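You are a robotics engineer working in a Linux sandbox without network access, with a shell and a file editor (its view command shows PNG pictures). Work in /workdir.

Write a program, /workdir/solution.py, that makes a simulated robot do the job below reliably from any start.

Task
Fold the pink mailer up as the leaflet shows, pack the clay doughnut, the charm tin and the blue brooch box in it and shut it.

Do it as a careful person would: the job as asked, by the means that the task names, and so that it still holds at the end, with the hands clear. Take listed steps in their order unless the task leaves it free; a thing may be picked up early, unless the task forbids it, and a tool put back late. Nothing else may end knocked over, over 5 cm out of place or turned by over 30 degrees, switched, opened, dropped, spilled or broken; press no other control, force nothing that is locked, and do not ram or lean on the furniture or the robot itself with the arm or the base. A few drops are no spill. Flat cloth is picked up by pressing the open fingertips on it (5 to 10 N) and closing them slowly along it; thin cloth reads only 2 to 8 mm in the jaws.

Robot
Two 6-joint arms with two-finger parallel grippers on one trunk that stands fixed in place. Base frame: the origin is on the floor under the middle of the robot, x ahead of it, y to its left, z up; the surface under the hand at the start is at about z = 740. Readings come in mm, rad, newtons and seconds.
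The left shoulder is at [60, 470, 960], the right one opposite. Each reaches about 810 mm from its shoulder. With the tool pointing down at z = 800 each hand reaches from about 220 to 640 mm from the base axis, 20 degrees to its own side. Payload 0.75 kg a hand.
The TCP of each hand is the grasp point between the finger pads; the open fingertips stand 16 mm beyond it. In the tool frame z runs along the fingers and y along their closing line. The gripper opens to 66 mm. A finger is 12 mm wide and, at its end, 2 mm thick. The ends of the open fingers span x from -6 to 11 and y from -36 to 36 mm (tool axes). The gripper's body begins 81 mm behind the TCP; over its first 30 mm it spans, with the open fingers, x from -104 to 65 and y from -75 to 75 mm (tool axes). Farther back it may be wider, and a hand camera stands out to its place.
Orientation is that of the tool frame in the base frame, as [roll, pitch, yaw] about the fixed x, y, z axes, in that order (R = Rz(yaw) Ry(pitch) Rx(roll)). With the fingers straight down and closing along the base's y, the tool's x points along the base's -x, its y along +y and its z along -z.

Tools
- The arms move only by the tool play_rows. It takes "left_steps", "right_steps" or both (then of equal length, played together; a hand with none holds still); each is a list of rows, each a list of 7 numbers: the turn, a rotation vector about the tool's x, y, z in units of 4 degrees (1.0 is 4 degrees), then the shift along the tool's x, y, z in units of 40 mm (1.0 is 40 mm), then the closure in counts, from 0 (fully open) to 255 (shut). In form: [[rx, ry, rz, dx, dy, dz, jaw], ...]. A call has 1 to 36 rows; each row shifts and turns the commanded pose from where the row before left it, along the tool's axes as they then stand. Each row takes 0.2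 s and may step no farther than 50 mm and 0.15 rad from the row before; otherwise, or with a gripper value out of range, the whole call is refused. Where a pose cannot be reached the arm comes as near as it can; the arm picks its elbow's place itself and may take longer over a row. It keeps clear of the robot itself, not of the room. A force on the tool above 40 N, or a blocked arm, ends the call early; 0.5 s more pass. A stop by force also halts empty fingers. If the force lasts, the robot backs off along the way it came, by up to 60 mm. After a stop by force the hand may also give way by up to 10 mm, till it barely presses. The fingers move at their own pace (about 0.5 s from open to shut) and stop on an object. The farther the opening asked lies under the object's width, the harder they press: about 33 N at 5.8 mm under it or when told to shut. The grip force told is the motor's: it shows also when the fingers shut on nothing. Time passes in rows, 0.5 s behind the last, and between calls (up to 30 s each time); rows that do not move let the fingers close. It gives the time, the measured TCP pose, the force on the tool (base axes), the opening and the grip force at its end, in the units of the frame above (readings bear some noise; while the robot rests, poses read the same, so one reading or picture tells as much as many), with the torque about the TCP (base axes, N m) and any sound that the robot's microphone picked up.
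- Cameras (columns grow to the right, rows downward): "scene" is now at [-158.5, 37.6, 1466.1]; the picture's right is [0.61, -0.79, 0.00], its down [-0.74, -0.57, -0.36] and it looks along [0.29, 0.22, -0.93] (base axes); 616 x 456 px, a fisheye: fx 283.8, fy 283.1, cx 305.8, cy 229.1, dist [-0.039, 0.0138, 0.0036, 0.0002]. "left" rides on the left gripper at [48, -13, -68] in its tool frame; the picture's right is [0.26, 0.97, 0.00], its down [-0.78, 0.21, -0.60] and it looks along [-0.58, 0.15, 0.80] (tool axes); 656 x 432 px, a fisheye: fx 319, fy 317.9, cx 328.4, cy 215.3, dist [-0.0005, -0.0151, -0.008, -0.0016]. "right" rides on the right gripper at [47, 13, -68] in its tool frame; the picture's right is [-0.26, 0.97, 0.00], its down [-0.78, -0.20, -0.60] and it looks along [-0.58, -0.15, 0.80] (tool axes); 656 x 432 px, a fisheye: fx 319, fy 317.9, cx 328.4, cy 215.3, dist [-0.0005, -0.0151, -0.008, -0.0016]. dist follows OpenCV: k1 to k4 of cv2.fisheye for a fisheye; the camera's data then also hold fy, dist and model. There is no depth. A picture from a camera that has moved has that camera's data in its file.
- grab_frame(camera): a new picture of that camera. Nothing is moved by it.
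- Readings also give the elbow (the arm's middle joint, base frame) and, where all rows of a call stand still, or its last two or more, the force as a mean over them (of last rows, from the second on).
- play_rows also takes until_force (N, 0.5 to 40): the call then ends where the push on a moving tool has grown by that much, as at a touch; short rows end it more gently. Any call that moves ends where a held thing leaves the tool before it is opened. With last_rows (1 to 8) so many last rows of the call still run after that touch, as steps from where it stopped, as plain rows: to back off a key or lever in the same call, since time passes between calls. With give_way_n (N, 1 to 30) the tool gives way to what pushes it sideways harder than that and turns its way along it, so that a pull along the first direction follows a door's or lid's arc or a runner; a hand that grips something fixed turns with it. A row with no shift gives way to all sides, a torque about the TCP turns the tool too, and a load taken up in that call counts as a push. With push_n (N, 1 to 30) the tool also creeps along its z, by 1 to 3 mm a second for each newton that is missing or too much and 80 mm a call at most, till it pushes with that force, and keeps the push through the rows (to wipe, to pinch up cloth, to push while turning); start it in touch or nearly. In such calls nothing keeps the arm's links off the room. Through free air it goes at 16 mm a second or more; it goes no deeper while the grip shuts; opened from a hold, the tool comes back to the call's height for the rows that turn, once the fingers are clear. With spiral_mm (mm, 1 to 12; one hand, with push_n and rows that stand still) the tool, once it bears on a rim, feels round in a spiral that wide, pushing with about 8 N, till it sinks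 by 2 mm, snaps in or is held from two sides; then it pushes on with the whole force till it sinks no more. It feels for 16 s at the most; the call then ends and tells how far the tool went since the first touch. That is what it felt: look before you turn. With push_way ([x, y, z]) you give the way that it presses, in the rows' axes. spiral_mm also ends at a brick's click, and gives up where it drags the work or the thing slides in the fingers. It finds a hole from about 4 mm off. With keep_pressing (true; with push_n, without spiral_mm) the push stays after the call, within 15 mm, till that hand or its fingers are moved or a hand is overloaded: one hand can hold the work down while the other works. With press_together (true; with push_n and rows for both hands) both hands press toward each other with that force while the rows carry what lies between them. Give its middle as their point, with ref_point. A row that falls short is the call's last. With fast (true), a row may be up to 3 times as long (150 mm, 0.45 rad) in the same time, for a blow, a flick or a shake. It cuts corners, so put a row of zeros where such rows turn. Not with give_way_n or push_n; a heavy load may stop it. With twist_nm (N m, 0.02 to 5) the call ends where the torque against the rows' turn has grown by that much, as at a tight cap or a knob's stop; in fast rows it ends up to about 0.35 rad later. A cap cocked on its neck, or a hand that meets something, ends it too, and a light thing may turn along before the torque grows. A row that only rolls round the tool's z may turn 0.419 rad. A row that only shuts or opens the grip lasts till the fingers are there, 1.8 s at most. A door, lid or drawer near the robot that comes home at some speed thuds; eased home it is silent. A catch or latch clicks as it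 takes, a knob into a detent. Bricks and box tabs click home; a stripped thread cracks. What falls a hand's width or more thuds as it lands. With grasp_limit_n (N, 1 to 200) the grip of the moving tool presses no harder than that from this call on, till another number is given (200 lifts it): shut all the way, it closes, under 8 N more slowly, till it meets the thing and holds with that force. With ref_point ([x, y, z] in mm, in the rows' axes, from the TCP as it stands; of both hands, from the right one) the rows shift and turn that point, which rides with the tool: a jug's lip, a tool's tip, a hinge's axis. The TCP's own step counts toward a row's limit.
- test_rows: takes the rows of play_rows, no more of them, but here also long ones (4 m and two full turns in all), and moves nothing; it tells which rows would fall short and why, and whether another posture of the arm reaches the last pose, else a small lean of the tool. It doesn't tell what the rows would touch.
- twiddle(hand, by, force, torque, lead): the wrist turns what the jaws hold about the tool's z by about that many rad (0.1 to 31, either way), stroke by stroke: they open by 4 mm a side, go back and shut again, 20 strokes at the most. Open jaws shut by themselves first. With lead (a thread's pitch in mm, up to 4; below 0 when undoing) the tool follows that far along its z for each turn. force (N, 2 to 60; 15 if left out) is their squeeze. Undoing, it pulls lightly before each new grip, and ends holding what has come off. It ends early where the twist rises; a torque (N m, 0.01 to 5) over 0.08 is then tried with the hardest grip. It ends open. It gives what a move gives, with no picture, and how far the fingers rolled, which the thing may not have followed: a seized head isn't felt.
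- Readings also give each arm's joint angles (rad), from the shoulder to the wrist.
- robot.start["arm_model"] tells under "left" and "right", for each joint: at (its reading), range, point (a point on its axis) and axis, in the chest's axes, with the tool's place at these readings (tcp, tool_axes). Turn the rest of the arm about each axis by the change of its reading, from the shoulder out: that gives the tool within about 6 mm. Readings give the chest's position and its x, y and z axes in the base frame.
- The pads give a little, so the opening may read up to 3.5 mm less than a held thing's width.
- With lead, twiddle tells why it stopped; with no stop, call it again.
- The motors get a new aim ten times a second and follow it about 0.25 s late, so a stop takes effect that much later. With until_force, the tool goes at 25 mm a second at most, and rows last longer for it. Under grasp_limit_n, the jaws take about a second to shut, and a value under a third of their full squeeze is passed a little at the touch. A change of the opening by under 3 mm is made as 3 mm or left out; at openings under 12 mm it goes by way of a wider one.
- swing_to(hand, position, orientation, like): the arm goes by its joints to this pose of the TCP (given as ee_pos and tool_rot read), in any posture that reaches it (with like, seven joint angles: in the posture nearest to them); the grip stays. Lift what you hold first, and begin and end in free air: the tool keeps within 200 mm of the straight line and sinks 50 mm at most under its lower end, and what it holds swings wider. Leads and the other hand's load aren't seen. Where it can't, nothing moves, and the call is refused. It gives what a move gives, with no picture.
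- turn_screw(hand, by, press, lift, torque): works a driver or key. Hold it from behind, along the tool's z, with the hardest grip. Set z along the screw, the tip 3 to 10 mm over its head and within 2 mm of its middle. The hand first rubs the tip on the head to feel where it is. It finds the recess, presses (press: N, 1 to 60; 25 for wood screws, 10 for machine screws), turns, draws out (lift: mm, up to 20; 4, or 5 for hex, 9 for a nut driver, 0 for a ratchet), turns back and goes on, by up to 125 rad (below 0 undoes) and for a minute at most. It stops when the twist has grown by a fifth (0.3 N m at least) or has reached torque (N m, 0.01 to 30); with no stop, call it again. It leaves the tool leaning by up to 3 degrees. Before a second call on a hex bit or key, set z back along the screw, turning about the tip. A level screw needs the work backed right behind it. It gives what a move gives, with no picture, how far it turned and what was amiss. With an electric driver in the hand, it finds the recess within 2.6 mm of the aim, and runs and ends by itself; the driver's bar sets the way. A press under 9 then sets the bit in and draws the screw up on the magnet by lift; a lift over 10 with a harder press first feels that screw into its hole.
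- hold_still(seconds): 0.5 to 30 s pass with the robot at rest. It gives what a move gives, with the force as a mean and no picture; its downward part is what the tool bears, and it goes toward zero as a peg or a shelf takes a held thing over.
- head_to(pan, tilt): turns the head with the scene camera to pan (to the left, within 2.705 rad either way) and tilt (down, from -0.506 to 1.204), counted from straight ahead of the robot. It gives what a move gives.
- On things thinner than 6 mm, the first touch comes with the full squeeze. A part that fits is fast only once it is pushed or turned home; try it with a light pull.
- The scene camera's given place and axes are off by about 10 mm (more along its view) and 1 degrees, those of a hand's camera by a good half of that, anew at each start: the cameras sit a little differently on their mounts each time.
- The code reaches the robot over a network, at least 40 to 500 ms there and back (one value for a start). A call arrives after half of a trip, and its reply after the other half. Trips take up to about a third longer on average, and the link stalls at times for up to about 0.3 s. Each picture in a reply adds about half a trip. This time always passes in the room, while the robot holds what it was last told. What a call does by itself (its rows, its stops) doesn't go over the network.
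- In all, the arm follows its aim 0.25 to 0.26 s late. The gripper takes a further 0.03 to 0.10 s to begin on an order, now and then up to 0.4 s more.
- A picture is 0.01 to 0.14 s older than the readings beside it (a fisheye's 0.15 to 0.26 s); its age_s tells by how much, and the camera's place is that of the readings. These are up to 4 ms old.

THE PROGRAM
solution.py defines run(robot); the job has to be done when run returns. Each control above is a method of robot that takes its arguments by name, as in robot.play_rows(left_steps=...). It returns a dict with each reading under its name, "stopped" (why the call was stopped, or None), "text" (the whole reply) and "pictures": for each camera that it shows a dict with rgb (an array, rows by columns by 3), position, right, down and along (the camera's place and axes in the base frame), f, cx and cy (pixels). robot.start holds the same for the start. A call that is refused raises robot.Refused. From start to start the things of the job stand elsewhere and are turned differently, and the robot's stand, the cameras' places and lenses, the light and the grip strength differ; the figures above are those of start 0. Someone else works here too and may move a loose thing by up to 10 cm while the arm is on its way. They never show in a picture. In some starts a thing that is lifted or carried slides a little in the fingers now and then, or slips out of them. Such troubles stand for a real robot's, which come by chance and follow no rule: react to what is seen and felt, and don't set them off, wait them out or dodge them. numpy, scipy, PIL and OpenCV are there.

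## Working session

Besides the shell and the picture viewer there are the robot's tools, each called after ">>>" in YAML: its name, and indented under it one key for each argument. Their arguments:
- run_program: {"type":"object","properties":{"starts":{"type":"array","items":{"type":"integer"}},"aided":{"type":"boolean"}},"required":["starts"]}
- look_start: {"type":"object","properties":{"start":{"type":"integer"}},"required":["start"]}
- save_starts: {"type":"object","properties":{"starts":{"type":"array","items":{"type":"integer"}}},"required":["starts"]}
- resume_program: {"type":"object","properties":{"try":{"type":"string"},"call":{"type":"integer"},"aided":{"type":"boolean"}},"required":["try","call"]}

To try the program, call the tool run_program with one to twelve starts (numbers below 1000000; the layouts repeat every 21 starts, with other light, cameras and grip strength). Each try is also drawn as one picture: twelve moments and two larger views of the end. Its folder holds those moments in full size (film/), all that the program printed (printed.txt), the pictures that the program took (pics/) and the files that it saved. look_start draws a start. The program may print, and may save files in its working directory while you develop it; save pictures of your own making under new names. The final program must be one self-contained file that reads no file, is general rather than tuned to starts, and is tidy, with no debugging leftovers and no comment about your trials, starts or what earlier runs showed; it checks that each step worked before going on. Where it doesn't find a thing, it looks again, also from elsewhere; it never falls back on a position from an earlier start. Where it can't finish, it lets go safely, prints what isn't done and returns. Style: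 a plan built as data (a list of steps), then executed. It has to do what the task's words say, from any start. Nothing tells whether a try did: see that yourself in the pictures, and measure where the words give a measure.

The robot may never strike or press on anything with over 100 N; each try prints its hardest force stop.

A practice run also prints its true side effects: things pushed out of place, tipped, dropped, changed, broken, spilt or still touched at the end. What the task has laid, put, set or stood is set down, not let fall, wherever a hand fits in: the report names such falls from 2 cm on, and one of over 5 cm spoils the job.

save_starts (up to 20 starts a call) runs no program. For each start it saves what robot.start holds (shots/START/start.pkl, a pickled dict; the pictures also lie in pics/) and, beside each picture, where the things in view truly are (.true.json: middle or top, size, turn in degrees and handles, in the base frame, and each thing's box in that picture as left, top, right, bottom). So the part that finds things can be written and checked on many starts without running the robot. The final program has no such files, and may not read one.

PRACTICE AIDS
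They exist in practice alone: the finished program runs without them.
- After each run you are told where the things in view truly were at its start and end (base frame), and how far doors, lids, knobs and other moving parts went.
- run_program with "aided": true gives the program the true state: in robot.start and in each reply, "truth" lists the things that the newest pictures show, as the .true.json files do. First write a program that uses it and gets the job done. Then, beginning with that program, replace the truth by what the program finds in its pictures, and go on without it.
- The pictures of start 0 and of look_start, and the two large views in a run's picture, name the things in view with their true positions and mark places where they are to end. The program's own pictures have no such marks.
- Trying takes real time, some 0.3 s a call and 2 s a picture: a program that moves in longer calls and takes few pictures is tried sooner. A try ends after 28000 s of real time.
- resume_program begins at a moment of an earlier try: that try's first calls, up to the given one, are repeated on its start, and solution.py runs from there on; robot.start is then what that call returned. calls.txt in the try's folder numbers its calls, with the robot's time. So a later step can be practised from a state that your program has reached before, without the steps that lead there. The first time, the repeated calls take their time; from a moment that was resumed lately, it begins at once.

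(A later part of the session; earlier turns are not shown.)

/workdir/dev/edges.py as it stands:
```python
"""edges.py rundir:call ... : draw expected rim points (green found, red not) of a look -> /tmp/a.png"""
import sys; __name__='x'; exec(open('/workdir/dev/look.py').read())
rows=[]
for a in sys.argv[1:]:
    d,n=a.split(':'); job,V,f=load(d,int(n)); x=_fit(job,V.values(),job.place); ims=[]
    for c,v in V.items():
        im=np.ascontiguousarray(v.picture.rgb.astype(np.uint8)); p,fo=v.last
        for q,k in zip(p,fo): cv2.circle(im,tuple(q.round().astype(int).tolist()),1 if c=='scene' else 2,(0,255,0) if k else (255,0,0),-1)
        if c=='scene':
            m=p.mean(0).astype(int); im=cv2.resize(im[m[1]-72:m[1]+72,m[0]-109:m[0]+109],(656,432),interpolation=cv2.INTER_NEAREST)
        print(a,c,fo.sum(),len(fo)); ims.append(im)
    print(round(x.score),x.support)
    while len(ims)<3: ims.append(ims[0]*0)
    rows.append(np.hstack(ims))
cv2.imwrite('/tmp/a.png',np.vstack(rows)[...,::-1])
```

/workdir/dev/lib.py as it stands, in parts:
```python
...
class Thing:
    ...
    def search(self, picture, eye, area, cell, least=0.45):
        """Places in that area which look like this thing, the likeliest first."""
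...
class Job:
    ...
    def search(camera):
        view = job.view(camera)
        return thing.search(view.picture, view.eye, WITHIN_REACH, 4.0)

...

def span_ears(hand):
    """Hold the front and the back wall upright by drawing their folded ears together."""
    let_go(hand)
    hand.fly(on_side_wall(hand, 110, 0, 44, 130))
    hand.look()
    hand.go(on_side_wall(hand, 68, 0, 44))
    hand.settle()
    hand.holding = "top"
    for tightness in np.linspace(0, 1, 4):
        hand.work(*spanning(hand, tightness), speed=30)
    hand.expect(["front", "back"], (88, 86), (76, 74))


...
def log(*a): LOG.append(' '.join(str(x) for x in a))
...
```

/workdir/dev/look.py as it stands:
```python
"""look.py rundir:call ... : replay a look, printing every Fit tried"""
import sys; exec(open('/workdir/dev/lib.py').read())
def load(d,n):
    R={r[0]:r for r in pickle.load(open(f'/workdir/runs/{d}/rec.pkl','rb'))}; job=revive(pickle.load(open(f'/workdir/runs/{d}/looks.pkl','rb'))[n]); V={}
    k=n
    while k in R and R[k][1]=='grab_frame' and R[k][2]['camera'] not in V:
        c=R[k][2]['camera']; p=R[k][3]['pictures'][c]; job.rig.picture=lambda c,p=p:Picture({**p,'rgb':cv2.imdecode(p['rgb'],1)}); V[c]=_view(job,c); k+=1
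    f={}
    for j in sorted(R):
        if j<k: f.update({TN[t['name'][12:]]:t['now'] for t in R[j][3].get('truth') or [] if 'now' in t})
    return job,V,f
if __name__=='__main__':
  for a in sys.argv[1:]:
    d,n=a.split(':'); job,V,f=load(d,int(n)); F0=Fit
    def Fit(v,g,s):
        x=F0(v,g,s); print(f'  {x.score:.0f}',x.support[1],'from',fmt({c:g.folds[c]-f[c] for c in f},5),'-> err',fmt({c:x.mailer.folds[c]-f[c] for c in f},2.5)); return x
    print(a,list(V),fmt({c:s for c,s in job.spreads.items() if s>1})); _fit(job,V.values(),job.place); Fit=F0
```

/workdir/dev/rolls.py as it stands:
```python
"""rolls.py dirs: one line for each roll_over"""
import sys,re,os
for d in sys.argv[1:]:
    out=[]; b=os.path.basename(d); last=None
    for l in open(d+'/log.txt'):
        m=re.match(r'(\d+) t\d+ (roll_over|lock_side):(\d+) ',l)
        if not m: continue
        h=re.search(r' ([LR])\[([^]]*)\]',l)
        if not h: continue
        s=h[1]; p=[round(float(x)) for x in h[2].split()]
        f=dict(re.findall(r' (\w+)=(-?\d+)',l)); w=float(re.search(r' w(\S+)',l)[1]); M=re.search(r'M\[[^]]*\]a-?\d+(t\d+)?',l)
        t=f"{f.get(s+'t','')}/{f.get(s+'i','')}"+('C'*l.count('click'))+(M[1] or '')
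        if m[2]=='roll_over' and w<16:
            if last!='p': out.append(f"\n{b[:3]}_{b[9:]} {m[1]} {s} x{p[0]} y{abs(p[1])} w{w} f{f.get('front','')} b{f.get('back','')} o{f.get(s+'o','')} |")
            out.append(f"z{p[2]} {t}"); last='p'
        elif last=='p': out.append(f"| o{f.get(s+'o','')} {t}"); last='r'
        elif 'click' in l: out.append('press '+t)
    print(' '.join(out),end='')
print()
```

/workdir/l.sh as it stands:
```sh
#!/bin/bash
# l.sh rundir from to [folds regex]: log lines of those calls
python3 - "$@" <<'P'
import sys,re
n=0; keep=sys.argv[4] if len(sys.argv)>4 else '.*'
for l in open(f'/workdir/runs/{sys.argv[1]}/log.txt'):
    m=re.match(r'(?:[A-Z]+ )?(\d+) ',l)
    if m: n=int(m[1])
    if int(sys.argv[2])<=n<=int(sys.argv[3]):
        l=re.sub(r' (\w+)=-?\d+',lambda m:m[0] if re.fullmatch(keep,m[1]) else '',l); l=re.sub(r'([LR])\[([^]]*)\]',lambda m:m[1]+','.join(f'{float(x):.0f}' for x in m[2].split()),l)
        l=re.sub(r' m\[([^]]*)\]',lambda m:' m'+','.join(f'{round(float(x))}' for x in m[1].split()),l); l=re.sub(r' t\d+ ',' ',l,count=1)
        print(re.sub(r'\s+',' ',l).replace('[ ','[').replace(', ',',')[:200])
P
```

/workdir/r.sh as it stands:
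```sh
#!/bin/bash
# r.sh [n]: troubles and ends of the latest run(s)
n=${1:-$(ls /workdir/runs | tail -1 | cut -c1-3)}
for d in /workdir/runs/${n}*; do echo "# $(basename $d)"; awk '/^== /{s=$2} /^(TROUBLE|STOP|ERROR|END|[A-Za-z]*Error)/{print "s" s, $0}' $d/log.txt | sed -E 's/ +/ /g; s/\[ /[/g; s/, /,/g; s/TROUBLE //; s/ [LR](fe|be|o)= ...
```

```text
truly, parts that move: pink mailer right inner wall turns from 90 (shut) to 0 (open) degrees: 0 at the start, 0 to 108.8 on the way, 87.2 at the end; pink mailer right wall top turns from 90 (shut) to 0 (open) degrees: 0 at the start, -0.1 to 98.4 on the way, 92 at the end; pink mailer right outer wall turns from 90 (shut) to 0 (open) degrees: -0 at the start, -0 to 90.5 on the way, 89.5 at the end; pink mailer right back ear turns from 90 (shut) to 0 (open) degrees: 0 at the start, -0.9 to 165.2 on the way, 89.5 at the end; pink mailer left inner wall turns from 90 (shut) to 0 (open) degrees: 0 at the start, 0 to 103.7 on the way, 86.2 at the end; pink mailer left wall top turns from 90 (shut) to 0 (open) degrees: 0 at the start, 0 to 97.3 on the way, 93 at the end; pink mailer left back ear turns from 90 (shut) to 0 (open) degrees: 0 at the start, -5.7 to 142.2 on the way, 89.5 at the end; pink mailer left outer wall turns from 90 (shut) to 0 (open) degrees: -0 at the start, -3.7 to 90.5 on the way, 89.5 at the end

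start 50: the program ran to its end; ended at 1045 s after 597 calls; force stops 0; side effects: none; picture: runs/055_start50/film.png
truly, at the start (base frame, mm): pink mailer middle [352.0, 174.0, 741.0], turned -85.0 degrees; clay doughnut middle [537.0, -145.0, 749.0], turned -80.0 degrees; pink mailer inside top [356.0, 175.0, 743.0], turned -85.0 degrees; charm tin middle [496.0, -37.0, 750.0], turned -91.0 degrees; blue brooch box middle [566.0, 388.0, 750.0], turned -146.0 degrees; pink mailer left back ear middle [424.0, 291.0, 741.0], turned to 0.0 degrees (shut 90.0, open 0.0); pink mailer left lid wing middle [508.0, 284.0, 741.0], turned to 0.0 degrees (shut 90.0, open 0.0); pink mailer right inner wall middle [367.0, 1.0, 741.0], turned to 0.0 degrees (shut 90.0, open 0.0); pink mailer right wall top middle [364.0, 30.0, 741.0], turned to 0.0 degrees (shut 90.0, open 0.0); pink mailer left outer wall middle [342.0, 289.0, 741.0], turned to -0.0 degrees (shut 90.0, open 0.0); pink mailer back wall middle [435.0, 181.0, 741.0], turned to -0.0 degrees (shut 90.0, open 0.0); pink mailer left wall top middle [339.0, 319.0, 741.0], turned to 0.0 degrees (shut 90.0, open 0.0); pink mailer lid middle [516.0, 188.0, 741.0], turned to -0.0 degrees (shut 90.0, open 0.0); pink mailer right outer wall middle [362.0, 60.0, 741.0], turned to -0.0 degrees (shut 90.0, open 0.0); pink mailer left inner wall middle [337.0, 348.0, 741.0], turned to 0.0 degrees (shut 90.0, open 0.0); pink mailer right front ear middle [280.0, 58.0, 741.0], turned to -0.0 degrees (shut 90.0, open 0.0)
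truly, at the end (base frame, mm): pink mailer right wall top middle [373.0, -31.0, 794.0], turned to 92.2 degrees (shut 90.0, open 0.0); pink mailer right outer wall middle [373.0, -34.0, 768.0], turned to 89.5 degrees (shut 90.0, open 0.0); pink mailer left wall top middle [366.0, 139.0, 794.0], turned to 92.3 degrees (shut 90.0, open 0.0); pink mailer right inner wall middle [373.0, -27.0, 768.0], turned to 87.0 degrees (shut 90.0, open 0.0); pink mailer right lid wing middle [373.0, -22.0, 773.0], turned to 93.4 degrees (shut 90.0, open 0.0); pink mailer left outer wall middle [366.0, 142.0, 768.0], turned to 89.5 degrees (shut 90.0, open 0.0); pink mailer left inner wall middle [366.0, 135.0, 768.0], turned to 86.9 degrees (shut 90.0, open 0.0); pink mailer left lid wing middle [366.0, 130.0, 773.0], turned to 93.8 degrees (shut 90.0, open 0.0); pink mailer lid middle [370.0, 54.0, 792.0], turned to 91.1 degrees (shut 90.0, open 0.0); pink mailer front wall middle [313.0, 52.0, 768.0], turned to 89.1 degrees (shut 90.0, open 0.0); pink mailer back wall middle [425.0, 56.0, 768.0], turned to 91.3 degrees (shut 90.0, open 0.0); mailer leaflet middle [753.0, 235.0, 873.0], turned -96.0 degrees
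truly, parts that move: pink mailer left back ear turns from 90 (shut) to 0 (open) degrees: 0 at the start, -7.6 to 140.9 on the way, 89.5 at the end; pink mailer left lid wing turns from 90 (shut) to 0 (open) degrees: 0 at the start, -1.1 to 159.6 on the way, 93.8 at the end; pink mailer right inner wall turns from 90 (shut) to 0 (open) degrees: 0 at the start, 0 to 110.8 on the way, 87 at the end; pink mailer right wall top turns from 90 (shut) to 0 (open) degrees: 0 at the start, -0.1 to 98.4 on the way, 92.2 at the end; pink mailer left outer wall turns from 90 (shut) to 0 (open) degrees: -0 at the start, -3.4 to 90.6 on the way, 89.5 at the end; pink mailer back wall turns from 90 (shut) to 0 (open) degrees: -0 at the start, -0 to 139.5 on the way, 91.3 at the end; pink mailer left wall top turns from 90 (shut) to 0 (open) degrees: 0 at the start, 0 to 93.8 on the way, 92.3 at the end; pink mailer lid turns from 90 (shut) to 0 (open) degrees: -0 at the start, -2.7 to 91.1 on the way, 91.1 at the end

start 51: the program ran to its end; ended at 1062 s after 608 calls; force stops 0; side effects: none; picture: runs/055_start51/film.png
truly, at the start (base frame, mm): pink mailer middle [318.0, 175.0, 741.0], turned -122.0 degrees; clay doughnut middle [576.0, -44.0, 749.0], turned 92.0 degrees; pink mailer inside top [322.0, 173.0, 743.0], turned -122.0 degrees; charm tin middle [383.0, -178.0, 750.0], turned 34.0 degrees; blue brooch box middle [552.0, 362.0, 750.0], turned 132.0 degrees; pink mailer left outer wall middle [380.0, 272.0, 741.0], turned to -0.0 degrees (shut 90.0, open 0.0); pink mailer left wall top middle [396.0, 297.0, 741.0], turned to 0.0 degrees (shut 90.0, open 0.0); pink mailer left inner wall middle [412.0, 322.0, 741.0], turned to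 0.0 degrees (shut 90.0, open 0.0); pink mailer left front ear middle [308.0, 311.0, 741.0], turned to -0.0 degrees (shut 90.0, open 0.0); pink mailer left back ear middle [446.0, 223.0, 741.0], turned to 0.0 degrees (shut 90.0, open 0.0); pink mailer right lid wing middle [406.0, 5.0, 741.0], turned to 0.0 degrees (shut 90.0, open 0.0); pink mailer right back ear middle [328.0, 38.0, 741.0], turned to 0.0 degrees (shut 90.0, open 0.0); pink mailer front wall middle [248.0, 219.0, 741.0], turned to 0.0 degrees (shut 90.0, open 0.0); pink mailer right inner wall middle [225.0, 28.0, 741.0], turned to 0.0 degrees (shut 90.0, open 0.0); pink mailer back wall middle [388.0, 130.0, 741.0], turned to -0.0 degrees (shut 90.0, open 0.0); pink mailer right wall top middle [240.0, 53.0, 741.0], turned to 0.0 degrees (shut 90.0, open 0.0)
truly, at the end (base frame, mm): pink mailer right wall top middle [362.0, -33.0, 794.0], turned to 92.6 degrees (shut 90.0, open 0.0); pink mailer left wall top middle [371.0, 137.0, 794.0], turned to 92.1 degrees (shut 90.0, open 0.0); pink mailer right outer wall middle [362.0, -36.0, 768.0], turned to 89.5 degrees (shut 90.0, open 0.0); pink mailer right inner wall middle [362.0, -29.0, 768.0], turned to 86.7 degrees (shut 90.0, open 0.0); pink mailer right lid wing middle [363.0, -24.0, 773.0], turned to 93.6 degrees (shut 90.0, open 0.0); pink mailer left outer wall middle [371.0, 141.0, 768.0], turned to 89.5 degrees (shut 90.0, open 0.0); pink mailer left inner wall middle [371.0, 133.0, 768.0], turned to 87.1 degrees (shut 90.0, open 0.0); pink mailer left lid wing middle [371.0, 127.0, 773.0], turned to 95.1 degrees (shut 90.0, open 0.0); pink mailer lid middle [367.0, 52.0, 792.0], turned to 91.5 degrees (shut 90.0, open 0.0); pink mailer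 front wall middle [310.0, 55.0, 768.0], turned to 89.3 degrees (shut 90.0, open 0.0); pink mailer back wall middle [423.0, 49.0, 768.0], turned to 90.9 degrees (shut 90.0, open 0.0)
truly, parts that move: pink mailer left outer wall turns from 90 (shut) to 0 (open) degrees: -0 at the start, -4.1 to 90.6 on the way, 89.5 at the end; pink mailer left wall top turns from 90 (shut) to 0 (open) degrees: 0 at the start, 0 to 98 on the way, 92.1 at the end; pink mailer left inner wall turns from 90 (shut) to 0 (open) degrees: 0 at the start, 0 to 109.1 on the way, 87.1 at the end; pink mailer left front ear turns from 90 (shut) to 0 (open) degrees: -0 at the start, -4.7 to 154.3 on the way, 89.5 at the end; pink mailer left back ear turns from 90 (shut) to 0 (open) degrees: 0 at the start, -6 to 139.5 on the way, 89.5 at the end; pink mailer right lid wing turns from 90 (shut) to 0 (open) degrees: 0 at the start, -2.1 to 159.8 on the way, 93.6 at the end; pink mailer right back ear turns from 90 (shut) to 0 (open) degrees: 0 at the start, -0.9 to 164.6 on the way, 89.6 at the end; pink mailer front wall turns from 90 (shut) to 0 (open) degrees: 0 at the start, 0 to 138.2 on the way, 89.3 at the end

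start 52: the program ran to its end; ended at 1246 s after 600 calls; force stops 0; side effects: none; picture: runs/055_start52/film.png
truly, at the start (base frame, mm): pink mailer middle [427.0, 168.0, 741.0], turned -60.0 degrees; clay doughnut middle [530.0, -173.0, 749.0], turned 30.0 degrees; pink mailer inside top [430.0, 170.0, 743.0], turned -60.0 degrees; charm tin middle [444.0, -124.0, 750.0], turned -21.0 degrees; blue brooch box middle [444.0, 393.0, 750.0], turned -150.0 degrees; pink mailer left outer wall middle [369.0, 267.0, 741.0], turned to -0.0 degrees (shut 90.0, open 0.0); pink mailer left front ear middle [301.0, 222.0, 741.0], turned to -0.0 degrees (shut 90.0, open 0.0); pink mailer left wall top middle [354.0, 293.0, 741.0], turned to 0.0 degrees (shut 90.0, open 0.0); pink mailer front wall middle [355.0, 126.0, 741.0], turned to 0.0 degrees (shut 90.0, open 0.0); pink mailer left inner wall middle [340.0, 318.0, 741.0], turned to 0.0 degrees (shut 90.0, open 0.0); pink mailer left back ear middle [443.0, 304.0, 741.0], turned to 0.0 degrees (shut 90.0, open 0.0); pink mailer right front ear middle [411.0, 32.0, 741.0], turned to -0.0 degrees (shut 90.0, open 0.0); pink mailer back wall middle [499.0, 209.0, 741.0], turned to -0.0 degrees (shut 90.0, open 0.0); pink mailer right inner wall middle [514.0, 17.0, 741.0], turned to 0.0 degrees (shut 90.0, open 0.0); pink mailer right wall top middle [499.0, 42.0, 741.0], turned to 0.0 degrees (shut 90.0, open 0.0); pink mailer right outer wall middle [484.0, 68.0, 741.0], turned to -0.0 degrees (shut 90.0, open 0.0)
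truly, at the end (base frame, mm): pink mailer right wall top middle [364.0, -24.0, 794.0], turned to 92.2 degrees (shut 90.0, open 0.0); pink mailer left wall top middle [370.0, 146.0, 794.0], turned to 92.3 degrees (shut 90.0, open 0.0); pink mailer right outer wall middle [364.0, -27.0, 768.0], turned to 89.5 degrees (shut 90.0, open 0.0); pink mailer right inner wall middle [364.0, -20.0, 768.0], turned to 87.1 degrees (shut 90.0, open 0.0); pink mailer right lid wing middle [365.0, -14.0, 773.0], turned to 94.2 degrees (shut 90.0, open 0.0); pink mailer left outer wall middle [371.0, 150.0, 768.0], turned to 89.5 degrees (shut 90.0, open 0.0); pink mailer left inner wall middle [370.0, 142.0, 768.0], turned to 87.0 degrees (shut 90.0, open 0.0); pink mailer left lid wing middle [370.0, 137.0, 773.0], turned to 93.1 degrees (shut 90.0, open 0.0); pink mailer lid middle [368.0, 61.0, 792.0], turned to 91.5 degrees (shut 90.0, open 0.0); pink mailer front wall middle [310.0, 63.0, 768.0], turned to 89.3 degrees (shut 90.0, open 0.0); pink mailer back wall middle [423.0, 59.0, 768.0], turned to 91.0 degrees (shut 90.0, open 0.0)
truly, parts that move: pink mailer left outer wall turns from 90 (shut) to 0 (open) degrees: -0 at the start, -2.4 to 90.5 on the way, 89.5 at the end; pink mailer left front ear turns from 90 (shut) to 0 (open) degrees: -0 at the start, -5.7 to 154.2 on the way, 89.5 at the end; pink mailer left wall top turns from 90 (shut) to 0 (open) degrees: 0 at the start, 0 to 97 on the way, 92.3 at the end; pink mailer front wall turns from 90 (shut) to 0 (open) degrees: 0 at the start, 0 to 138.7 on the way, 89.3 at the end; pink mailer left inner wall turns from 90 (shut) to 0 (open) degrees: 0 at the start, 0 to 108.5 on the way, 87 at the end; pink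 mailer left back ear turns from 90 (shut) to 0 (open) degrees: 0 at the start, -4.2 to 138.7 on the way, 89.5 at the end; pink mailer right front ear turns from 90 (shut) to 0 (open) degrees: -0 at the start, -5.7 to 151.5 on the way, 89.5 at the end; pink mailer back wall turns from 90 (shut) to 0 (open) degrees: -0 at the start, -0 to 137.1 on the way, 91 at the end

start 53: the program ran to its end; ended at 968 s after 557 calls; force stops 0; side effects: none; picture: runs/055_start53/film.png
truly, at the start (base frame, mm): pink mailer middle [360.0, 47.0, 741.0], turned -60.0 degrees; clay doughnut middle [622.0, -143.0, 749.0], turned -169.0 degrees; pink mailer inside top [363.0, 49.0, 743.0], turned -60.0 degrees; charm tin middle [554.0, -90.0, 750.0], turned -13.0 degrees; blue brooch box middle [555.0, 322.0, 750.0], turned 102.0 degrees; pink mailer right front ear middle [344.0, -89.0, 741.0], turned to -0.0 degrees (shut 90.0, open 0.0); pink mailer left back ear middle [375.0, 182.0, 741.0], turned to 0.0 degrees (shut 90.0, open 0.0); pink mailer right outer wall middle [417.0, -53.0, 741.0], turned to -0.0 degrees (shut 90.0, open 0.0); pink mailer right wall top middle [432.0, -79.0, 741.0], turned to 0.0 degrees (shut 90.0, open 0.0); pink mailer right inner wall middle [447.0, -104.0, 741.0], turned to 0.0 degrees (shut 90.0, open 0.0); pink mailer front wall middle [288.0, 5.0, 741.0], turned to 0.0 degrees (shut 90.0, open 0.0); pink mailer left wall top middle [287.0, 172.0, 741.0], turned to 0.0 degrees (shut 90.0, open 0.0); pink mailer left lid wing middle [454.0, 213.0, 741.0], turned to 0.0 degrees (shut 90.0, open 0.0); pink mailer left outer wall middle [302.0, 146.0, 741.0], turned to -0.0 degrees (shut 90.0, open 0.0); pink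 mailer left inner wall middle [272.0, 197.0, 741.0], turned to 0.0 degrees (shut 90.0, open 0.0); pink mailer back wall middle [431.0, 88.0, 741.0], turned to -0.0 degrees (shut 90.0, open 0.0)
truly, at the end (base frame, mm): pink mailer middle [371.0, 34.0, 741.0], turned -92.0 degrees; clay doughnut middle [495.0, -454.0, 749.0], turned 161.0 degrees; pink mailer inside top [375.0, 34.0, 743.0], turned -92.0 degrees; charm tin middle [415.0, -402.0, 750.0], turned -33.0 degrees; blue brooch box middle [420.0, 397.0, 750.0], turned 118.0 degrees; pink mailer left wall top middle [376.0, 155.0, 787.0], turned to 42.2 degrees (shut 90.0, open 0.0); pink mailer left inner wall middle [375.0, 129.0, 797.0], turned to 70.0 degrees (shut 90.0, open 0.0); pink mailer left lid wing middle [452.0, 127.0, 849.0], turned to -1.3 degrees (shut 90.0, open 0.0); pink mailer left front ear middle [339.0, 122.0, 770.0], turned to 87.1 degrees (shut 90.0, open 0.0); pink mailer left outer wall middle [375.0, 139.0, 763.0], turned to 52.2 degrees (shut 90.0, open 0.0); pink mailer right inner wall middle [364.0, -140.0, 744.0], turned to 1.1 degrees (shut 90.0, open 0.0); pink mailer left back ear middle [411.0, 121.0, 771.0], turned to 81.4 degrees (shut 90.0, open 0.0); pink mailer right wall top middle [365.0, -111.0, 742.0], turned to 1.0 degrees (shut 90.0, open 0.0); pink mailer right lid wing middle [443.0, -65.0, 849.0], turned to 1.2 degrees (shut 90.0, open 0.0); pink mailer tuck flap middle [462.0, 31.0, 924.0], turned to -0.0 degrees (shut 90.0, open 0.0); pink mailer right outer wall middle [366.0, -81.0, 742.0], turned to 0.7 degrees (shut 90.0, open 0.0)
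truly, parts that move: pink mailer right front ear turns from 90 (shut) to 0 (open) degrees: -0 at the start, -0.8 to 154.3 on the way, 89.1 at the end; pink mailer left back ear turns from 90 (shut) to 0 (open) degrees: 0 at the start, -6.6 to 139 on the way, 81.4 at the end; pink mailer right outer wall turns from 90 (shut) to 0 (open) degrees: -0 at the start, -0 to 14.2 on the way, 0.7 at the end; pink mailer right wall top turns from 90 (shut) to 0 (open) degrees: 0 at the start, -0.2 to 4.2 on the way, 1 at the end; pink mailer right inner wall turns from 90 (shut) to 0 (open) degrees: 0 at the start, 0 to 3.5 on the way, 1.1 at the end; pink mailer front wall turns from 90 (shut) to 0 (open) degrees: 0 at the start, 0 to 140.7 on the way, 82.3 at the end; pink mailer left wall top turns from 90 (shut) to 0 (open) degrees: 0 at the start, 0 to 78.3 on the way, 42.2 at the end; pink mailer left lid wing turns from 90 (shut) to 0 (open) degrees: 0 at the start, -3.1 to 0 on the way, -1.3 at the end

start 54: the program ran to its end; ended at 1272 s after 674 calls; force stops 0; side effects: none; picture: runs/055_start54/film.png
truly, at the start (base frame, mm): pink mailer middle [315.0, 82.0, 741.0], turned -79.0 degrees; clay doughnut middle [456.0, -167.0, 749.0], turned -136.0 degrees; pink mailer inside top [319.0, 83.0, 743.0], turned -79.0 degrees; charm tin middle [487.0, -93.0, 750.0], turned 54.0 degrees; blue brooch box middle [521.0, 411.0, 750.0], turned 59.0 degrees; pink mailer left back ear middle [374.0, 206.0, 741.0], turned to 0.0 degrees (shut 90.0, open 0.0); pink mailer left lid wing middle [459.0, 209.0, 741.0], turned to 0.0 degrees (shut 90.0, open 0.0); pink mailer left wall top middle [287.0, 224.0, 741.0], turned to 0.0 degrees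 (shut 90.0, open 0.0); pink mailer left inner wall middle [281.0, 253.0, 741.0], turned to 0.0 degrees (shut 90.0, open 0.0); pink mailer left outer wall middle [292.0, 195.0, 741.0], turned to -0.0 degrees (shut 90.0, open 0.0); pink mailer back wall middle [396.0, 99.0, 741.0], turned to -0.0 degrees (shut 90.0, open 0.0); pink mailer lid middle [476.0, 114.0, 741.0], turned to -0.0 degrees (shut 90.0, open 0.0); pink mailer left front ear middle [213.0, 174.0, 741.0], turned to -0.0 degrees (shut 90.0, open 0.0); pink mailer tuck flap middle [552.0, 129.0, 741.0], turned to -0.0 degrees (shut 90.0, open 0.0); pink mailer front wall middle [234.0, 66.0, 741.0], turned to 0.0 degrees (shut 90.0, open 0.0); pink mailer right front ear middle [256.0, -41.0, 741.0], turned to -0.0 degrees (shut 90.0, open 0.0)
truly, at the end (base frame, mm): pink mailer middle [293.0, 72.0, 741.0], turned -100.0 degrees; clay doughnut middle [328.0, 72.0, 752.0], turned 15.0 degrees; pink mailer inside top [297.0, 72.0, 743.0], turned -100.0 degrees; charm tin middle [273.0, 45.0, 753.0], turned -53.0 degrees; blue brooch box middle [282.0, 116.0, 753.0], turned -12.0 degrees; pink mailer left lid wing middle [336.0, 142.0, 848.0], turned to 92.8 degrees (shut 90.0, open 0.0); pink mailer left wall top middle [307.0, 156.0, 795.0], turned to 89.6 degrees (shut 90.0, open 0.0); pink mailer left outer wall middle [308.0, 160.0, 768.0], turned to 89.5 degrees (shut 90.0, open 0.0); pink mailer tuck flap middle [314.0, 69.0, 912.0], turned to 60.2 degrees (shut 90.0, open 0.0); pink mailer left inner wall middle [307.0, 153.0, 769.0], turned to 89.6 degrees (shut 90.0, open 0.0); pink mailer lid middle [342.0, 64.0, 849.0], turned to 7.5 degrees (shut 90.0, open 0.0); pink mailer front wall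 middle [237.0, 82.0, 768.0], turned to 89.6 degrees (shut 90.0, open 0.0); pink mailer back wall middle [349.0, 63.0, 768.0], turned to 89.9 degrees (shut 90.0, open 0.0); pink mailer right lid wing middle [310.0, -7.0, 848.0], turned to 94.0 degrees (shut 90.0, open 0.0); pink mailer right wall top middle [279.0, -12.0, 794.0], turned to 92.8 degrees (shut 90.0, open 0.0)
truly, parts that move: pink mailer left back ear turns from 90 (shut) to 0 (open) degrees: 0 at the start, -3.9 to 139.1 on the way, 89.5 at the end; pink mailer left lid wing turns from 90 (shut) to 0 (open) degrees: 0 at the start, -0.1 to 158.3 on the way, 92.8 at the end; pink mailer left wall top turns from 90 (shut) to 0 (open) degrees: 0 at the start, 0 to 99.1 on the way, 89.6 at the end; pink mailer left inner wall turns from 90 (shut) to 0 (open) degrees: 0 at the start, -0.1 to 106.6 on the way, 89.6 at the end; pink mailer left outer wall turns from 90 (shut) to 0 (open) degrees: -0 at the start, -3.8 to 90.5 on the way, 89.5 at the end; pink mailer back wall turns from 90 (shut) to 0 (open) degrees: -0 at the start, -0 to 137.6 on the way, 89.9 at the end; pink mailer lid turns from 90 (shut) to 0 (open) degrees: -0 at the start, -1.5 to 30 on the way, 7.5 at the end; pink mailer left front ear turns from 90 (shut) to 0 (open) degrees: -0 at the start, -6.6 to 156 on the way, 89.5 at the end

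start 55: the program ran to its end; ended at 726 s after 418 calls; force stops 1, the hardest at 54 N; side effects: none; picture: runs/055_start55/film.png
truly, at the start (base frame, mm): pink mailer middle [334.0, 76.0, 741.0], turned -100.0 degrees; clay doughnut middle [431.0, -232.0, 749.0], turned 68.0 degrees; pink mailer inside top [338.0, 76.0, 743.0], turned -100.0 degrees; charm tin middle [610.0, -134.0, 750.0], turned -156.0 degrees; blue brooch box middle [458.0, 365.0, 750.0], turned 113.0 degrees; pink mailer right wall top middle [310.0, -66.0, 741.0], turned to 0.0 degrees (shut 90.0, open 0.0); pink mailer right inner wall middle [305.0, -95.0, 741.0], turned to 0.0 degrees (shut 90.0, open 0.0); pink mailer right outer wall middle [315.0, -37.0, 741.0], turned to -0.0 degrees (shut 90.0, open 0.0); pink mailer right back ear middle [396.0, -45.0, 741.0], turned to 0.0 degrees (shut 90.0, open 0.0); pink mailer right front ear middle [235.0, -18.0, 741.0], turned to -0.0 degrees (shut 90.0, open 0.0); pink mailer right lid wing middle [481.0, -46.0, 741.0], turned to 0.0 degrees (shut 90.0, open 0.0); pink mailer back wall middle [416.0, 62.0, 741.0], turned to -0.0 degrees (shut 90.0, open 0.0); pink mailer left wall top middle [359.0, 219.0, 741.0], turned to 0.0 degrees (shut 90.0, open 0.0); pink mailer left inner wall middle [364.0, 248.0, 741.0], turned to 0.0 degrees (shut 90.0, open 0.0); pink mailer left outer wall middle [354.0, 190.0, 741.0], turned to -0.0 degrees (shut 90.0, open 0.0); pink mailer left front ear middle [272.0, 198.0, 741.0], turned to -0.0 degrees (shut 90.0, open 0.0)
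truly, at the end (base frame, mm): pink mailer middle [313.0, -4.0, 741.0], turned -83.0 degrees; clay doughnut middle [424.0, -402.0, 749.0], turned 48.0 degrees; pink mailer inside top [317.0, -3.0, 743.0], turned -83.0 degrees; charm tin middle [501.0, -451.0, 750.0], turned -175.0 degrees; blue brooch box middle [458.0, 365.0, 750.0], turned 113.0 degrees; pink mailer right inner wall middle [336.0, -176.0, 743.0], turned to 1.0 degrees (shut 90.0, open 0.0); pink mailer left inner wall middle [299.0, 102.0, 809.0], turned to 70.5 degrees (shut 90.0, open 0.0); pink mailer left lid wing middle [389.0, 104.0, 845.0], turned to -0.4 degrees (shut 90.0, open 0.0); pink mailer left wall top middle [297.0, 118.0, 787.0], turned to 7.4 degrees (shut 90.0, open 0.0); pink mailer right wall top middle [332.0, -147.0, 742.0], turned to 0.9 degrees (shut 90.0, open 0.0); pink mailer right lid wing middle [414.0, -87.0, 845.0], turned to -0.0 degrees (shut 90.0, open 0.0); pink mailer left outer wall middle [299.0, 100.0, 763.0], turned to 52.6 degrees (shut 90.0, open 0.0); pink mailer right front ear middle [287.0, -92.0, 771.0], turned to 91.7 degrees (shut 90.0, open 0.0); pink mailer right outer wall middle [328.0, -118.0, 742.0], turned to 0.5 degrees (shut 90.0, open 0.0); pink mailer right back ear middle [374.0, -100.0, 770.0], turned to 41.5 degrees (shut 90.0, open 0.0); pink mailer left front ear middle [265.0, 76.0, 771.0], turned to 89.8 degrees (shut 90.0, open 0.0)
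truly, parts that move: pink mailer right wall top turns from 90 (shut) to 0 (open) degrees: 0 at the start, -0.1 to 3.6 on the way, 0.9 at the end; pink mailer right inner wall turns from 90 (shut) to 0 (open) degrees: 0 at the start, 0 to 3 on the way, 1 at the end; pink mailer right outer wall turns from 90 (shut) to 0 (open) degrees: -0 at the start, -0 to 5.9 on the way, 0.5 at the end; pink mailer right back ear turns from 90 (shut) to 0 (open) degrees: 0 at the start, -1.3 to 140.8 on the way, 41.5 at the end; pink mailer right front ear turns from 90 (shut) to 0 (open) degrees: -0 at the start, -0.9 to 155.3 on the way, 91.7 at the end; pink mailer right lid wing turns from 90 (shut) to 0 (open) degrees: 0 at the start, -0.2 to 1.4 on the way, -0 at the end; pink mailer back wall turns from 90 (shut) to 0 (open) degrees: -0 at the start, -0 to 137.3 on the way, 72.5 at the end; pink mailer left wall top turns from 90 (shut) to 0 (open) degrees: 0 at the start, 0 to 68 on the way, 7.4 at the end
```

```bash
cd /workdir; W=170 ./r.sh | sed -E 's/ [LR]w=9[0-9]//g; s/ [LR]t=9[0-9] [LR]i=8[0-9]//g'; python3 dev/rolls.py runs/055_*
```

```text
# 055_start40
s13 STOP inject openL
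s13 319 lock_side:16 the left side wall has sprung open | M[380,-15,741]a0 front=91 back=87 Lo=50 Lt=53 Li=58 Rfe=93 Rbe=92 Rw=1 Ro=1
s24 STOP inject ch:in:0.55
s24 533 bring:10 the charm tin has slipped out of the fingers | M[371,50,741]a1 front=90 back=90 lid=1
s26 END t1105 M[372,44,742]a3 front=89 back=91 lid=92 tuck=88 clay do[28,0,12]t0 charm t[-14,-25,13]t0 blue br[-22,32,13]t0 real 1452 cpu 62
# 055_start43
s4 139 raise_wall:32 the mailer does not look as it should | M[344,41,743]a-1t1 front=1 back=13 Lbe=30 Lo=1 Rfe=1 Ro=1
s4 175 raise_wall:32 the mailer does not look as it should | M[344,39,742]a-2 front=1 back=14 Lbe=33 Rfe=1 Ro=1
s4 211 raise_wall:32 the mailer does not look as it should | M[345,40,742]a-2 front=1 back=16 lid=-1 Lbe=30 Ro=1
s10 377 fold_ear:19 the mailer does not look as it should | M[378,-5,741]a-1 front=76 back=73 Lbe=5 Lo=1 Lt=1 Rfe=91 Rbe=81
s10 398 fold_ear:19 the mailer does not look as it should | M[378,-4,741]a-1 front=76 back=73 Lbe=5 Lo=1 Lt=1 Rfe=91 Rbe=81
s10 419 fold_ear:19 the mailer does not look as it should | M[380,-2,741]a-1 front=76 back=73 Lbe=5 Lo=1 Lt=1 Rfe=91 Rbe=81
s10 440 fold_ear:19 the mailer does not look as it should | M[380,-1,741]a-1 front=76 back=73 Lbe=5 Lt=1 Rfe=91 Rbe=81 Rt=1
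s10 END t809 M[381,1,741]a-2 Lfe=-1 Lt=1 Rfe=91 Rbe=81 Rw=1 Rt=1 clay do[-34,-404,9]t0 charm t[62,-402,10]t0 blue br[175,358,10]t0 real 915 cpu 52
# 055_start45
s26 END t1031 M[366,47,741]a2 front=89 back=91 lid=92 tuck=88 clay do[28,-8,12]t0 charm t[-19,-37,13]t0 blue br[-23,25,13]t0 real 1286
# 055_start46
s1 STOP inject ch:set_aside:0.4
s1 62 set_aside:8 the charm tin has slipped out of the fingers | M[251,25,741]a15 
s25 STOP inject bl:in:0.3
s25 548 bring:10 the blue brooch box has slipped out of the fingers | M[376,53,741]a2 front=90 back=90 lid=1
s26 END t1199 M[388,58,741]a-2 front=89 back=91 lid=92 clay do[35,3,12]t0 charm t[-13,-27,13]t0 blue br[-16,32,13]t0 real 1495 cpu 58
# 055_start47
s13 STOP inject loose
s25 STOP inject bl:bring:0.7
s25 495 bring:8 the blue brooch box has slipped out of the fingers | M[372,56,741]a2 front=90 back=90 lid=1 tuck=58 Rt=92
s26 END t1017 M[364,63,741]a2 front=89 lid=91 tuck=88 clay do[29,3,12]t0 charm t[-19,-30,13]t0 blue br[-18,35,13]t0 real 1291 cpu 50
# 055_start49
s13 STOP inject openL
s24 STOP inject ch:in:0.55
s24 479 bring:10 the charm tin has slipped out of the fingers | M[372,54,741]a2 front=90 back=90 lid=1
s26 END t1150 M[375,53,741]a6 front=89 back=91 lid=92 clay do[28,8,12]t0 charm t[-16,-24,13]t0 blue br[-20,35,13]t0 real 1443 cpu 50
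# 055_start50
s1 63 pick_up:19 the charm tin has slipped out of the fingers | M[352,174,741]a5 
s13 STOP inject loose
s25 STOP inject bl:bring:0.7
s25 525 bring:8 the blue brooch box has slipped out of the fingers | M[371,51,741]a2 front=90 back=90 lid=1 tuck=57 Rt=92
s26 END t1044 M[370,54,741]a2 front=89 back=91 lid=91 clay do[31,-4,12]t0 charm t[-15,-35,13]t0 blue br[-13,33,13]t0 real 1333 cpu 54
# 055_start51
s1 STOP inject ch:set_aside:0.4
s1 45 set_aside:8 the charm tin has slipped out of the fingers | M[318,175,741]a-32 
s25 STOP inject bl:in:0.3
s25 533 bring:10 the blue brooch box has slipped out of the fingers | M[367,44,741]a0 front=90 back=90 lid=1
s26 END t1060 M[367,52,741]a-3 front=89 back=91 lid=92 clay do[31,-5,12]t0 charm t[-18,-37,13]t0 blue br[-17,28,13]t0 real 1367 cpu 54
# 055_start52
s1 STOP inject ch:set_aside:0.4
s1 44 set_aside:8 the charm tin has slipped out of the fingers | M[427,168,741]a30 
s25 STOP inject bl:in:0.3
s25 528 bring:10 the blue brooch box has slipped out of the fingers | M[370,48,741]a1 front=90 back=90 lid=1
s26 END t1244 M[367,61,741]a-2 front=89 back=91 lid=92 clay do[34,0,12]t0 charm t[-10,-33,13]t0 blue br[-17,32,13]t0 real 1519 cpu 52
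# 055_start53
s13 STOP inject openL
s13 346 lock_side:16 the left side wall has sprung open | M[375,-12,741]a-1 front=92 back=89 Lo=51 Lt=40 Li=57 Rfe=95 Rbe=92 Rw=1 Ro=1 Rt=1
s13 415 lock_side:13 the mailer does not look as it should | M[381,5,760]a-1t12 Lbe=85 Lw=-1 Lo=52 Lt=40 Li=70 Rfe=79 Rbe=64 Rw=1 Ro=12 Rt=1
s13 486 lock_side:23 the tabs of the left wall have not clicked home | M[379,14,743]a-3t1 Lw=-1 Lo=88 Lt=72 Li=73 Rfe=78 Rbe=45 Rw=1 Ro=1 Rt=1
s13 549 lock_side:16 the left side wall has sprung open | M[371,34,741]a-2 Lfe=87 Lbe=81 Lw=-1 Lo=52 Lt=42 Li=70 Rbe=39 Ro=1 Rt=1 Ri=1
s13 END t968 M[371,34,741]a-2 Lfe=87 Lbe=81 Lw=-1 Lo=52 Lt=42 Li=70 Rw=1 Ro=1 Rt=1 Ri=1 clay do[136,-487,9]t0 charm t[55,-437,10]t0 blue br[38,361,10]t0 real 1206 cpu 52
# 055_start54
s23 STOP inject cl:in:0.75
s23 462 bring:10 the clay doughnut has slipped out of the fingers | M[365,46,741]a2 front=90 back=90 lid=1 Lt=90 Li=90
s24 522 bring:8 the charm tin has slipped out of the fingers | M[366,43,741]a3 front=90 back=90 tuck=52 Lt=90
s26 STOP inject outside
s26 605 shut_lid:21 the mailer does not look as it should | M[290,43,742]a-8t1 front=90 back=90 lid=1 tuck=85 Lt=90 Li=90
s26 618 review:10 the mailer does not look as it should | M[289,45,741]a-8 back=90 lid=6 tuck=63 Lt=90 Li=90
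s26 631 review:10 the mailer does not look as it should | M[289,45,741]a-8 back=90 lid=6 tuck=63 Lt=90 Li=90
s26 666 shut_lid:21 the mailer does not look as it should | M[285,56,742]a-17 front=90 back=90 lid=2 tuck=84 Lt=90 Li=90 Rt=93
s26 END t1272 M[293,72,741]a-10 front=90 back=90 lid=8 tuck=60 Lt=90 Li=90 Rt=93 clay do[-39,17,12]t0 charm t[-90,-17,13]t0 blue br[-91,54,13]t0 real 1607 cpu
# 055_start55
s13 294 roll_over:30 a move was stopped: stopped in row 2 (left hand): the force on the tool passed its limit at 54 N (the readings are from after the stop); the commande
s13 STOP 294 a move was stopped: stopped in row 2 (left hand): the force on the tool passed its limit at 54 N (the readings are from after the stop); the commanded pose i
s13 359 lock_side:13 the mailer has been moved | M[341,18,741]a4 Lbe=82 Lo=52 Lt=36 Li=71 Rfe=91 Rbe=42 Ro=1 Rt=1 Ri=1
s13 385 roll_over:31 the left inner wall does not go down behind the ears | M[332,-9,741]a4 back=84 Lfe=108 Lbe=128 Lo=93 Lt=2 Li=107 Rfe=100 Rbe=22 Rt=1
s13 410 roll_over:28 a pose was out of reach | M[319,-10,747]a6t2 front=80 back=73 Lbe=86 Lo=60 Lt=2 Li=110 Rfe=101 Rbe=32 Ro=1 Rt=1
s13 END t726 M[313,-4,741]a7 Lbe=82 Lo=53 Lt=7 Li=70 Rfe=92 Rbe=42 Rt=1 Ri=1 clay do[79,-422,9]t0 charm t[153,-475,10]t0 blue br[158,341,10]t0 real 890 cpu 43

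055_40 315 L x0 y80 w8.4 f90 b o90 | z17 70/110 | o50 53/58 
055_40 347 L x-8 y73 w8.4 f b87 o90 | z17 70/110t1 | o90 81/t4 
055_40 419 R x0 y83 w8.4 f90 b o90 | z17 71/109 | o90 81/98
055_45 295 L x-1 y84 w8.3 f88 b o90 | z15 74/107 | o90 81/ 
055_45 352 R x3 y85 w8.3 f88 b o90 | z17 70/111 | o90 81/98
055_46 355 L x1 y84 w8.4 f91 b o90 | z16 72/108 | o90 81/ 
055_46 414 R x2 y85 w8.7 f90 b o90 | z16 71/110 | o90 80/99
055_47 309 L x0 y82 w8.4 f87 b o90 | z17 71/109 | o90 80/ 
055_47 358 R x3 y83 w8.4 f88 b o90 | z17 72/108 | o90 81/98
055_49 312 L x-2 y79 w8.3 f90 b o90 | z17 77/104t1 | o 79/ press 94/86CC 
055_49 367 R x1 y85 w8.2 f89 b o90 | z15 71/109 | o90 80/99
055_50 321 L x-1 y85 w8.4 f87 b o90 | z14 70/110 | o90 81/ 
055_50 390 R x3 y84 w8.4 f88 b o90 | z16 69/111 | o90 81/98
055_51 333 L x-1 y79 w8.2 f88 b o90 | z17 71/109 | o90 81/ 
055_51 391 R x-1 y81 w8.2 f88 b o90 | z15 73/108 | o90 82/98
055_52 335 L x1 y83 w8.3 f88 b o90 | z17 72/108 | o90 83/ 
055_52 393 R x1 y83 w8.3 f87 b o90 | z16 71/109 | o90 81/98
055_53 342 L x0 y82 w8.5 f92 b o90 | z16 72/108t1 | o51 40/57 
055_53 376 L x-4 y80 w8.2 f b92 o90 | z14 64/116 | o52 40/70t12 
055_53 444 L x-4 y79 w8.2 f92 b o90 | z16 62/118t1 | o88 57/95t2 
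055_53 512 L x-6 y76 w8.5 f b87 o90 | z17 63/117t1 | o52 42/70
055_54 311 L x0 y79 w8.1 f88 b o90 | z17 74/107 | o 81/ 
055_54 369 R x0 y85 w8.1 f89 b o90 | z16 72/108 | o90 81/98
055_55 320 L x-4 y81 w8.1 f b88 o90 | z14 66/114 | o52 36/71
```

```bash
cd /workdir
./l.sh 055_start55 290 294 'Lo|Lt|Li' | cut -c1-110; ./l.sh 055_start55 316 331 'front|back|Lo|Lt|Li'| cut -c1-120;  grep -h "roll_over:2[34]" runs/055_start4[5-9]/log.txt | grep " L\[" | sed -E 's/ +/ /g; s/M\[.*(Lo=[0-9]+ Lt=[0-9]+ Li=[0-9]+).*/\1/' | cut -d' ' -f3- | cut -c10-
```

```text
LOOK 290 roll_over:15 l 95/133~2.1 err [-2.7 1.7 -0.7] Lt=-35 Li=-27 
291 roll_over:19 L-9,106,74 m-6,-4,-1 F[-4 4 3] w65.9 M[375,-5,741]a-1 Lo=50 Lt=1 Li=1 
292 roll_over:21 L10,85,32 m13,10,5 F[-2 10 17] w45.1 M[376,-6,741]a-1 Lo=63 Lt=18 Li=18 
293 roll_over:24 L16,80,35 m16,5,20 F[-11 20 29] w37.8 M[377,-7,741]a-2 Lo=73 Lt=13 Li=14 
TROUBLE 294 roll_over:30 a move was stopped: stopped in row 2 (left hand): the force on the tool passed its li
STOP 294 a move was stopped: stopped in row 2 (left hand): the force on the tool passed its limit at 54 N (the
LOOK 316 roll_over:15 l 117/141~2.0 err [-3.9 -0.5 0.3] Lt=-23 Li=22 
317 roll_over:19 L-7,107,74 m-3,-4,0 F[-3 5 2] w65.9 M[375,-47,741]a5 Lo=87 Lt=5 Li=6 
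318 roll_over:21 L-7,76,25 m-4,1,-3 F[-3 6 4] w44.6 M[375,-47,741]a5 front=92 Lo=90 Lt=68 Li=75 
319 roll_over:24 L-5,72,15 m-5,-2,0 F[-4 6 3] w36.7 M[375,-47,741]a5 front=92 Lo=90 Lt=67 Li=82 
320 roll_over:30 L-4,81,14 m-4,-4,-1 F[6 -14 -2] w8.1 M[377,-51,742]a6 back=88 Lo=90 Lt=66 Li=114 
321 draw_down:3 L-4,81,14 m-4,-4,-1 F[6 -12 -1] w8.9 M[377,-50,742]a6 back=88 Lo=90 Lt=66 Li=114 
322 draw_down:5 L-4,81,12 m-4,-4,-1 F[2 -7 11] w8.9 M[377,-50,741]a6 back=88 Lo=90 Lt=66 Li=114 
323 draw_down:5 L-6,81,7 m-6,-4,-4 F[4 -10 13] w9.2 M[377,-50,741]a6 back=88 Lo=90 Lt=67 Li=113 
324 draw_down:5 L-6,81,7 m-6,-4,-2 F[1 -4 18] w9.2 M[377,-50,741]a6 back=88 Lo=90 Lt=67 Li=113 
325 draw_down:6 L-5,85,8 m-6,0,-4 F[1 -5 -7] w15.1 M[376,-50,742]a6 back=88 Lo=90 Lt=66 Li=114 
326 draw_down:10 R7,-73,42 m7,-1,0 F[-1 0 10] w17.8 M[376,-50,742]a6t1 front=90 Lo=90 Lt=65 Li=115 
327 draw_down:11 L-6,85,11 m-6,0,-4 F[1 -5 0] w8.1 M[376,-46,743]a6t1 front=91 Lo=90 Lt=65 Li=114 
328 draw_down:3 L-6,85,11 m-6,0,-4 F[0 0 1] w8.9 M[376,-46,743]a6t1 front=91 Lo=90 Lt=65 Li=114 
329 draw_down:5 L-6,86,7 m-6,1,-6 F[-1 0 10] w8.9 M[376,-46,741]a6 front=91 Lo=90 Lt=66 Li=114 
330 draw_down:5 L-6,86,6 m-6,1,-4 F[1 -6 19] w8.9 M[376,-46,741]a6 front=91 Lo=90 Lt=66 Li=114 
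331 draw_down:5 L-6,85,6 m-6,1,-3 F[-2 2 25] w8.9 M[376,-46,741]a6 front=92 Lo=90 Lt=66 Li=114 
:24 L[-3.7 71.3 14.1] m[-3.7 -3. -0.9] F[-4 4 3] w36.5 Lo=90 Lt=98 Li=50
:24 L[-2.4 72.6 15.2] m[-2.5 -1.6 0.2] F[-4 6 4] w34.1 Lo=89 Lt=98 Li=51
:24 L[-2.2 71.9 16. ] m[-2.3 -2.4 1. ] F[-3 5 4] w35.9 Lo=89 Lt=89 Li=58
:24 L[-2.5 73. 15.2] m[-2.5 -1.2 0.2] F[-4 4 4] w36.5 Lo=89 Lt=97 Li=51
```

```bash
cd /workdir; cat > dev/rolls.py <<'P'
"""rolls.py dirs: one line for each roll_over: span front/back, then top/inner after each call"""
import sys,re,os
for d in sys.argv[1:]:
    out=[]; b=os.path.basename(d); last=None; span=''; F={}
    for l in open(d+'/log.txt'):
        m=re.match(r'(\d+) t\d+ (roll_over|lock_side|span_ears|draw_down):(\d+) ',l)
        h=m and re.search(r' ([LR])\[([^]]*)\]',l)
        if not h: continue
        s=h[1]; F.update(re.findall(r' (\w+)=(-?\d+)',l)); M=re.search(r'M\[[^]]*\]a-?\d+(t\d+)?',l)
        if m[2]=='span_ears': span=f"span z{float(h[2].split()[2]):.0f} {F.get('front')}/{F.get('back')}"; last=None; continue
        if m[2]=='roll_over' and last!='roll_over': out.append(f"\n{b[:3]}_{b[9:]} {m[1]} {s} {span}"); span=''; t0=None
        elif m[2]!=last: out.append('|')
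        t=f"{F.get(s+'t','')}/{F.get(s+'i','')}"+('C'*l.count('click'))+(M[1] or '').replace('t1','')
        if t!=t0 and int(F.get(s+'t',0))>12: out.append(t)
        last=m[2]; t0=t
    print(' '.join(out),end='')
print()
P
python3 dev/rolls.py runs/051_* runs/055_* | grep span | cut -c1-60; python3 dev/look.py 055_start55:290 | cut -c1-150; ./l.sh 055_start55 270 289 'Lo|Lt|Li' | grep LOOK;  ./l.sh 055_start43 130 378 'back|Lbe|lid' | grep -A1 TROUB | grep LOOK; python3 dev/edges.py 055_start43:137 055_start43:375
```

```text
051_38 288 L span z41 89/87 99/34 99/48 72/108 82/98CC 82/98
051_39 305 L span z41 88/85 98/41 98/51 73/107 75/106 80/100
051_42 302 L span z41 89/88 99/40 98/50 73/107 80/100CC 80/1
051_44 303 L span z40 88/85 98/38 98/48 70/110 71/109 74/106
051_45 291 L span z41 89/85 98/40 98/54 69/111 79/101 80/100
051_47 307 L span z39 92/90 72/68 73/75 68/112 40/68t4 39/66
051_47 345 L span z40 92/92 39/66 40/71 35/103 30/111 
051_47 372 L span z40 92/91 30/74 30/79 
051_47 398 L span z40 92/90 20/74 22/76 23/93
051_48 321 L span z41 89/89 100/39 99/48 75/105 81/100CC 81/
055_40 310 L span z40 90/86 98/43 98/51 70/110 | 53/58 | 
055_40 340 L span z40 92/90 53/58 46/60 56/76 75/86 70/110 |
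055_45 290 L span z41 88/86 98/41 98/50 74/107 | 74/106 80/1
055_46 350 L span z40 91/88 98/40 98/51 72/108 | 80/100CC 80
055_47 304 L span z45 86/83 89/49 89/58 71/109 | 81/100CC 81
055_49 307 L span z41 89/85 97/39 97/51 77/104 | 78/101 | 79
055_50 316 L span z46 86/83 90/51 90/60 70/110 | 81/100CC 81
055_51 328 L span z41 87/86 98/42 98/51 71/109 | 80/101 80/1
055_52 330 L span z41 87/85 97/41 97/50 72/108 | 73/107 83/9
055_53 337 L span z39 92/89 73/70 73/76 72/108 | 40/57 | 
055_53 368 L span z40 92/92 40/57 34/56 42/78 56/96 59/95 64
055_53 436 L span z37 92/91 40/69 39/69 43/80 49/91 55/100 6
055_53 507 L span z35 92/86 43/73 41/70 46/85 54/99 63/117 |
055_54 306 L span z42 88/86 99/39 99/48 74/107 | 80/100CC 80
055_55 289 L span z41 90/87 18/18 13/14 
055_55 315 L span z41 92/91 68/75 67/82 66/114 | 67/113 66/1
055_55 380 L span z18 83/78 36/70 36/70t3 25/85 
055_55 406 L span z21 83/77 24/71 25/71t2
055_start55:290 ['left'] front=12 back=12 lid=2 tuck=2 Lfe=5 Lbe=5 Lw=2 Lo=5 Lt=12 Li=12 Rfe=5 Rbe=5 Rw=2 Ro=2 Rt=2 Ri=2
  14 128 from Lo=22 Lt=-22 Li=-16 Rfe=-6 Rbe=-5 -> err Lo=18 Lt=-35 Li=-27 Rfe=-6 Rbe=-3
  15 126 from front=-14 back=-13 Lo=18 Lt=-35 Li=-27 Rfe=-6 -> err Lo=18 Lt=-36 Li=-28 Rfe=-5
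LOOK 272 get_under:30 l 180/208~1.4 err [-3.9 -0.4 -0.2] 
LOOK 278 raise_side:16 l 132/180~1.6 err [-4.1 0.8 -0.2] Lo=32 
LOOK 283 span_ears:4 r 204/253~1.5 err [-2.9 0.4 0. ] Lo=22 Lt=-22 Li=-16 
LOOK 137 raise_wall:32 lr 104/193~1.5 351/560~1.1 351/560~1.1 err [-7. 2.2 0.2] 
LOOK 173 raise_wall:32 lr 106/197~1.1 351/566~1.0 351/566~1.0 err [-7.5 2. 0.2] 
LOOK 209 raise_wall:32 lr 105/183~1.3 343/568~1.1 356/570~1.1 err [-7.2 1.8 0.2] 
LOOK 375 fold_ear:19 l 110/233~1.7 425/723~1.1 err [-8.3 2.6 -0. ] 
055_start43:137 left 95 134
055_start43:137 right 23 56
055_start43:137 scene 278 363
-3 (np.float64(340.33851097058886), 553)
055_start43:375 left 118 233
055_start43:375 right 8 9
055_start43:375 scene 355 482
-33 (np.float64(415.85069091791854), 724)
```

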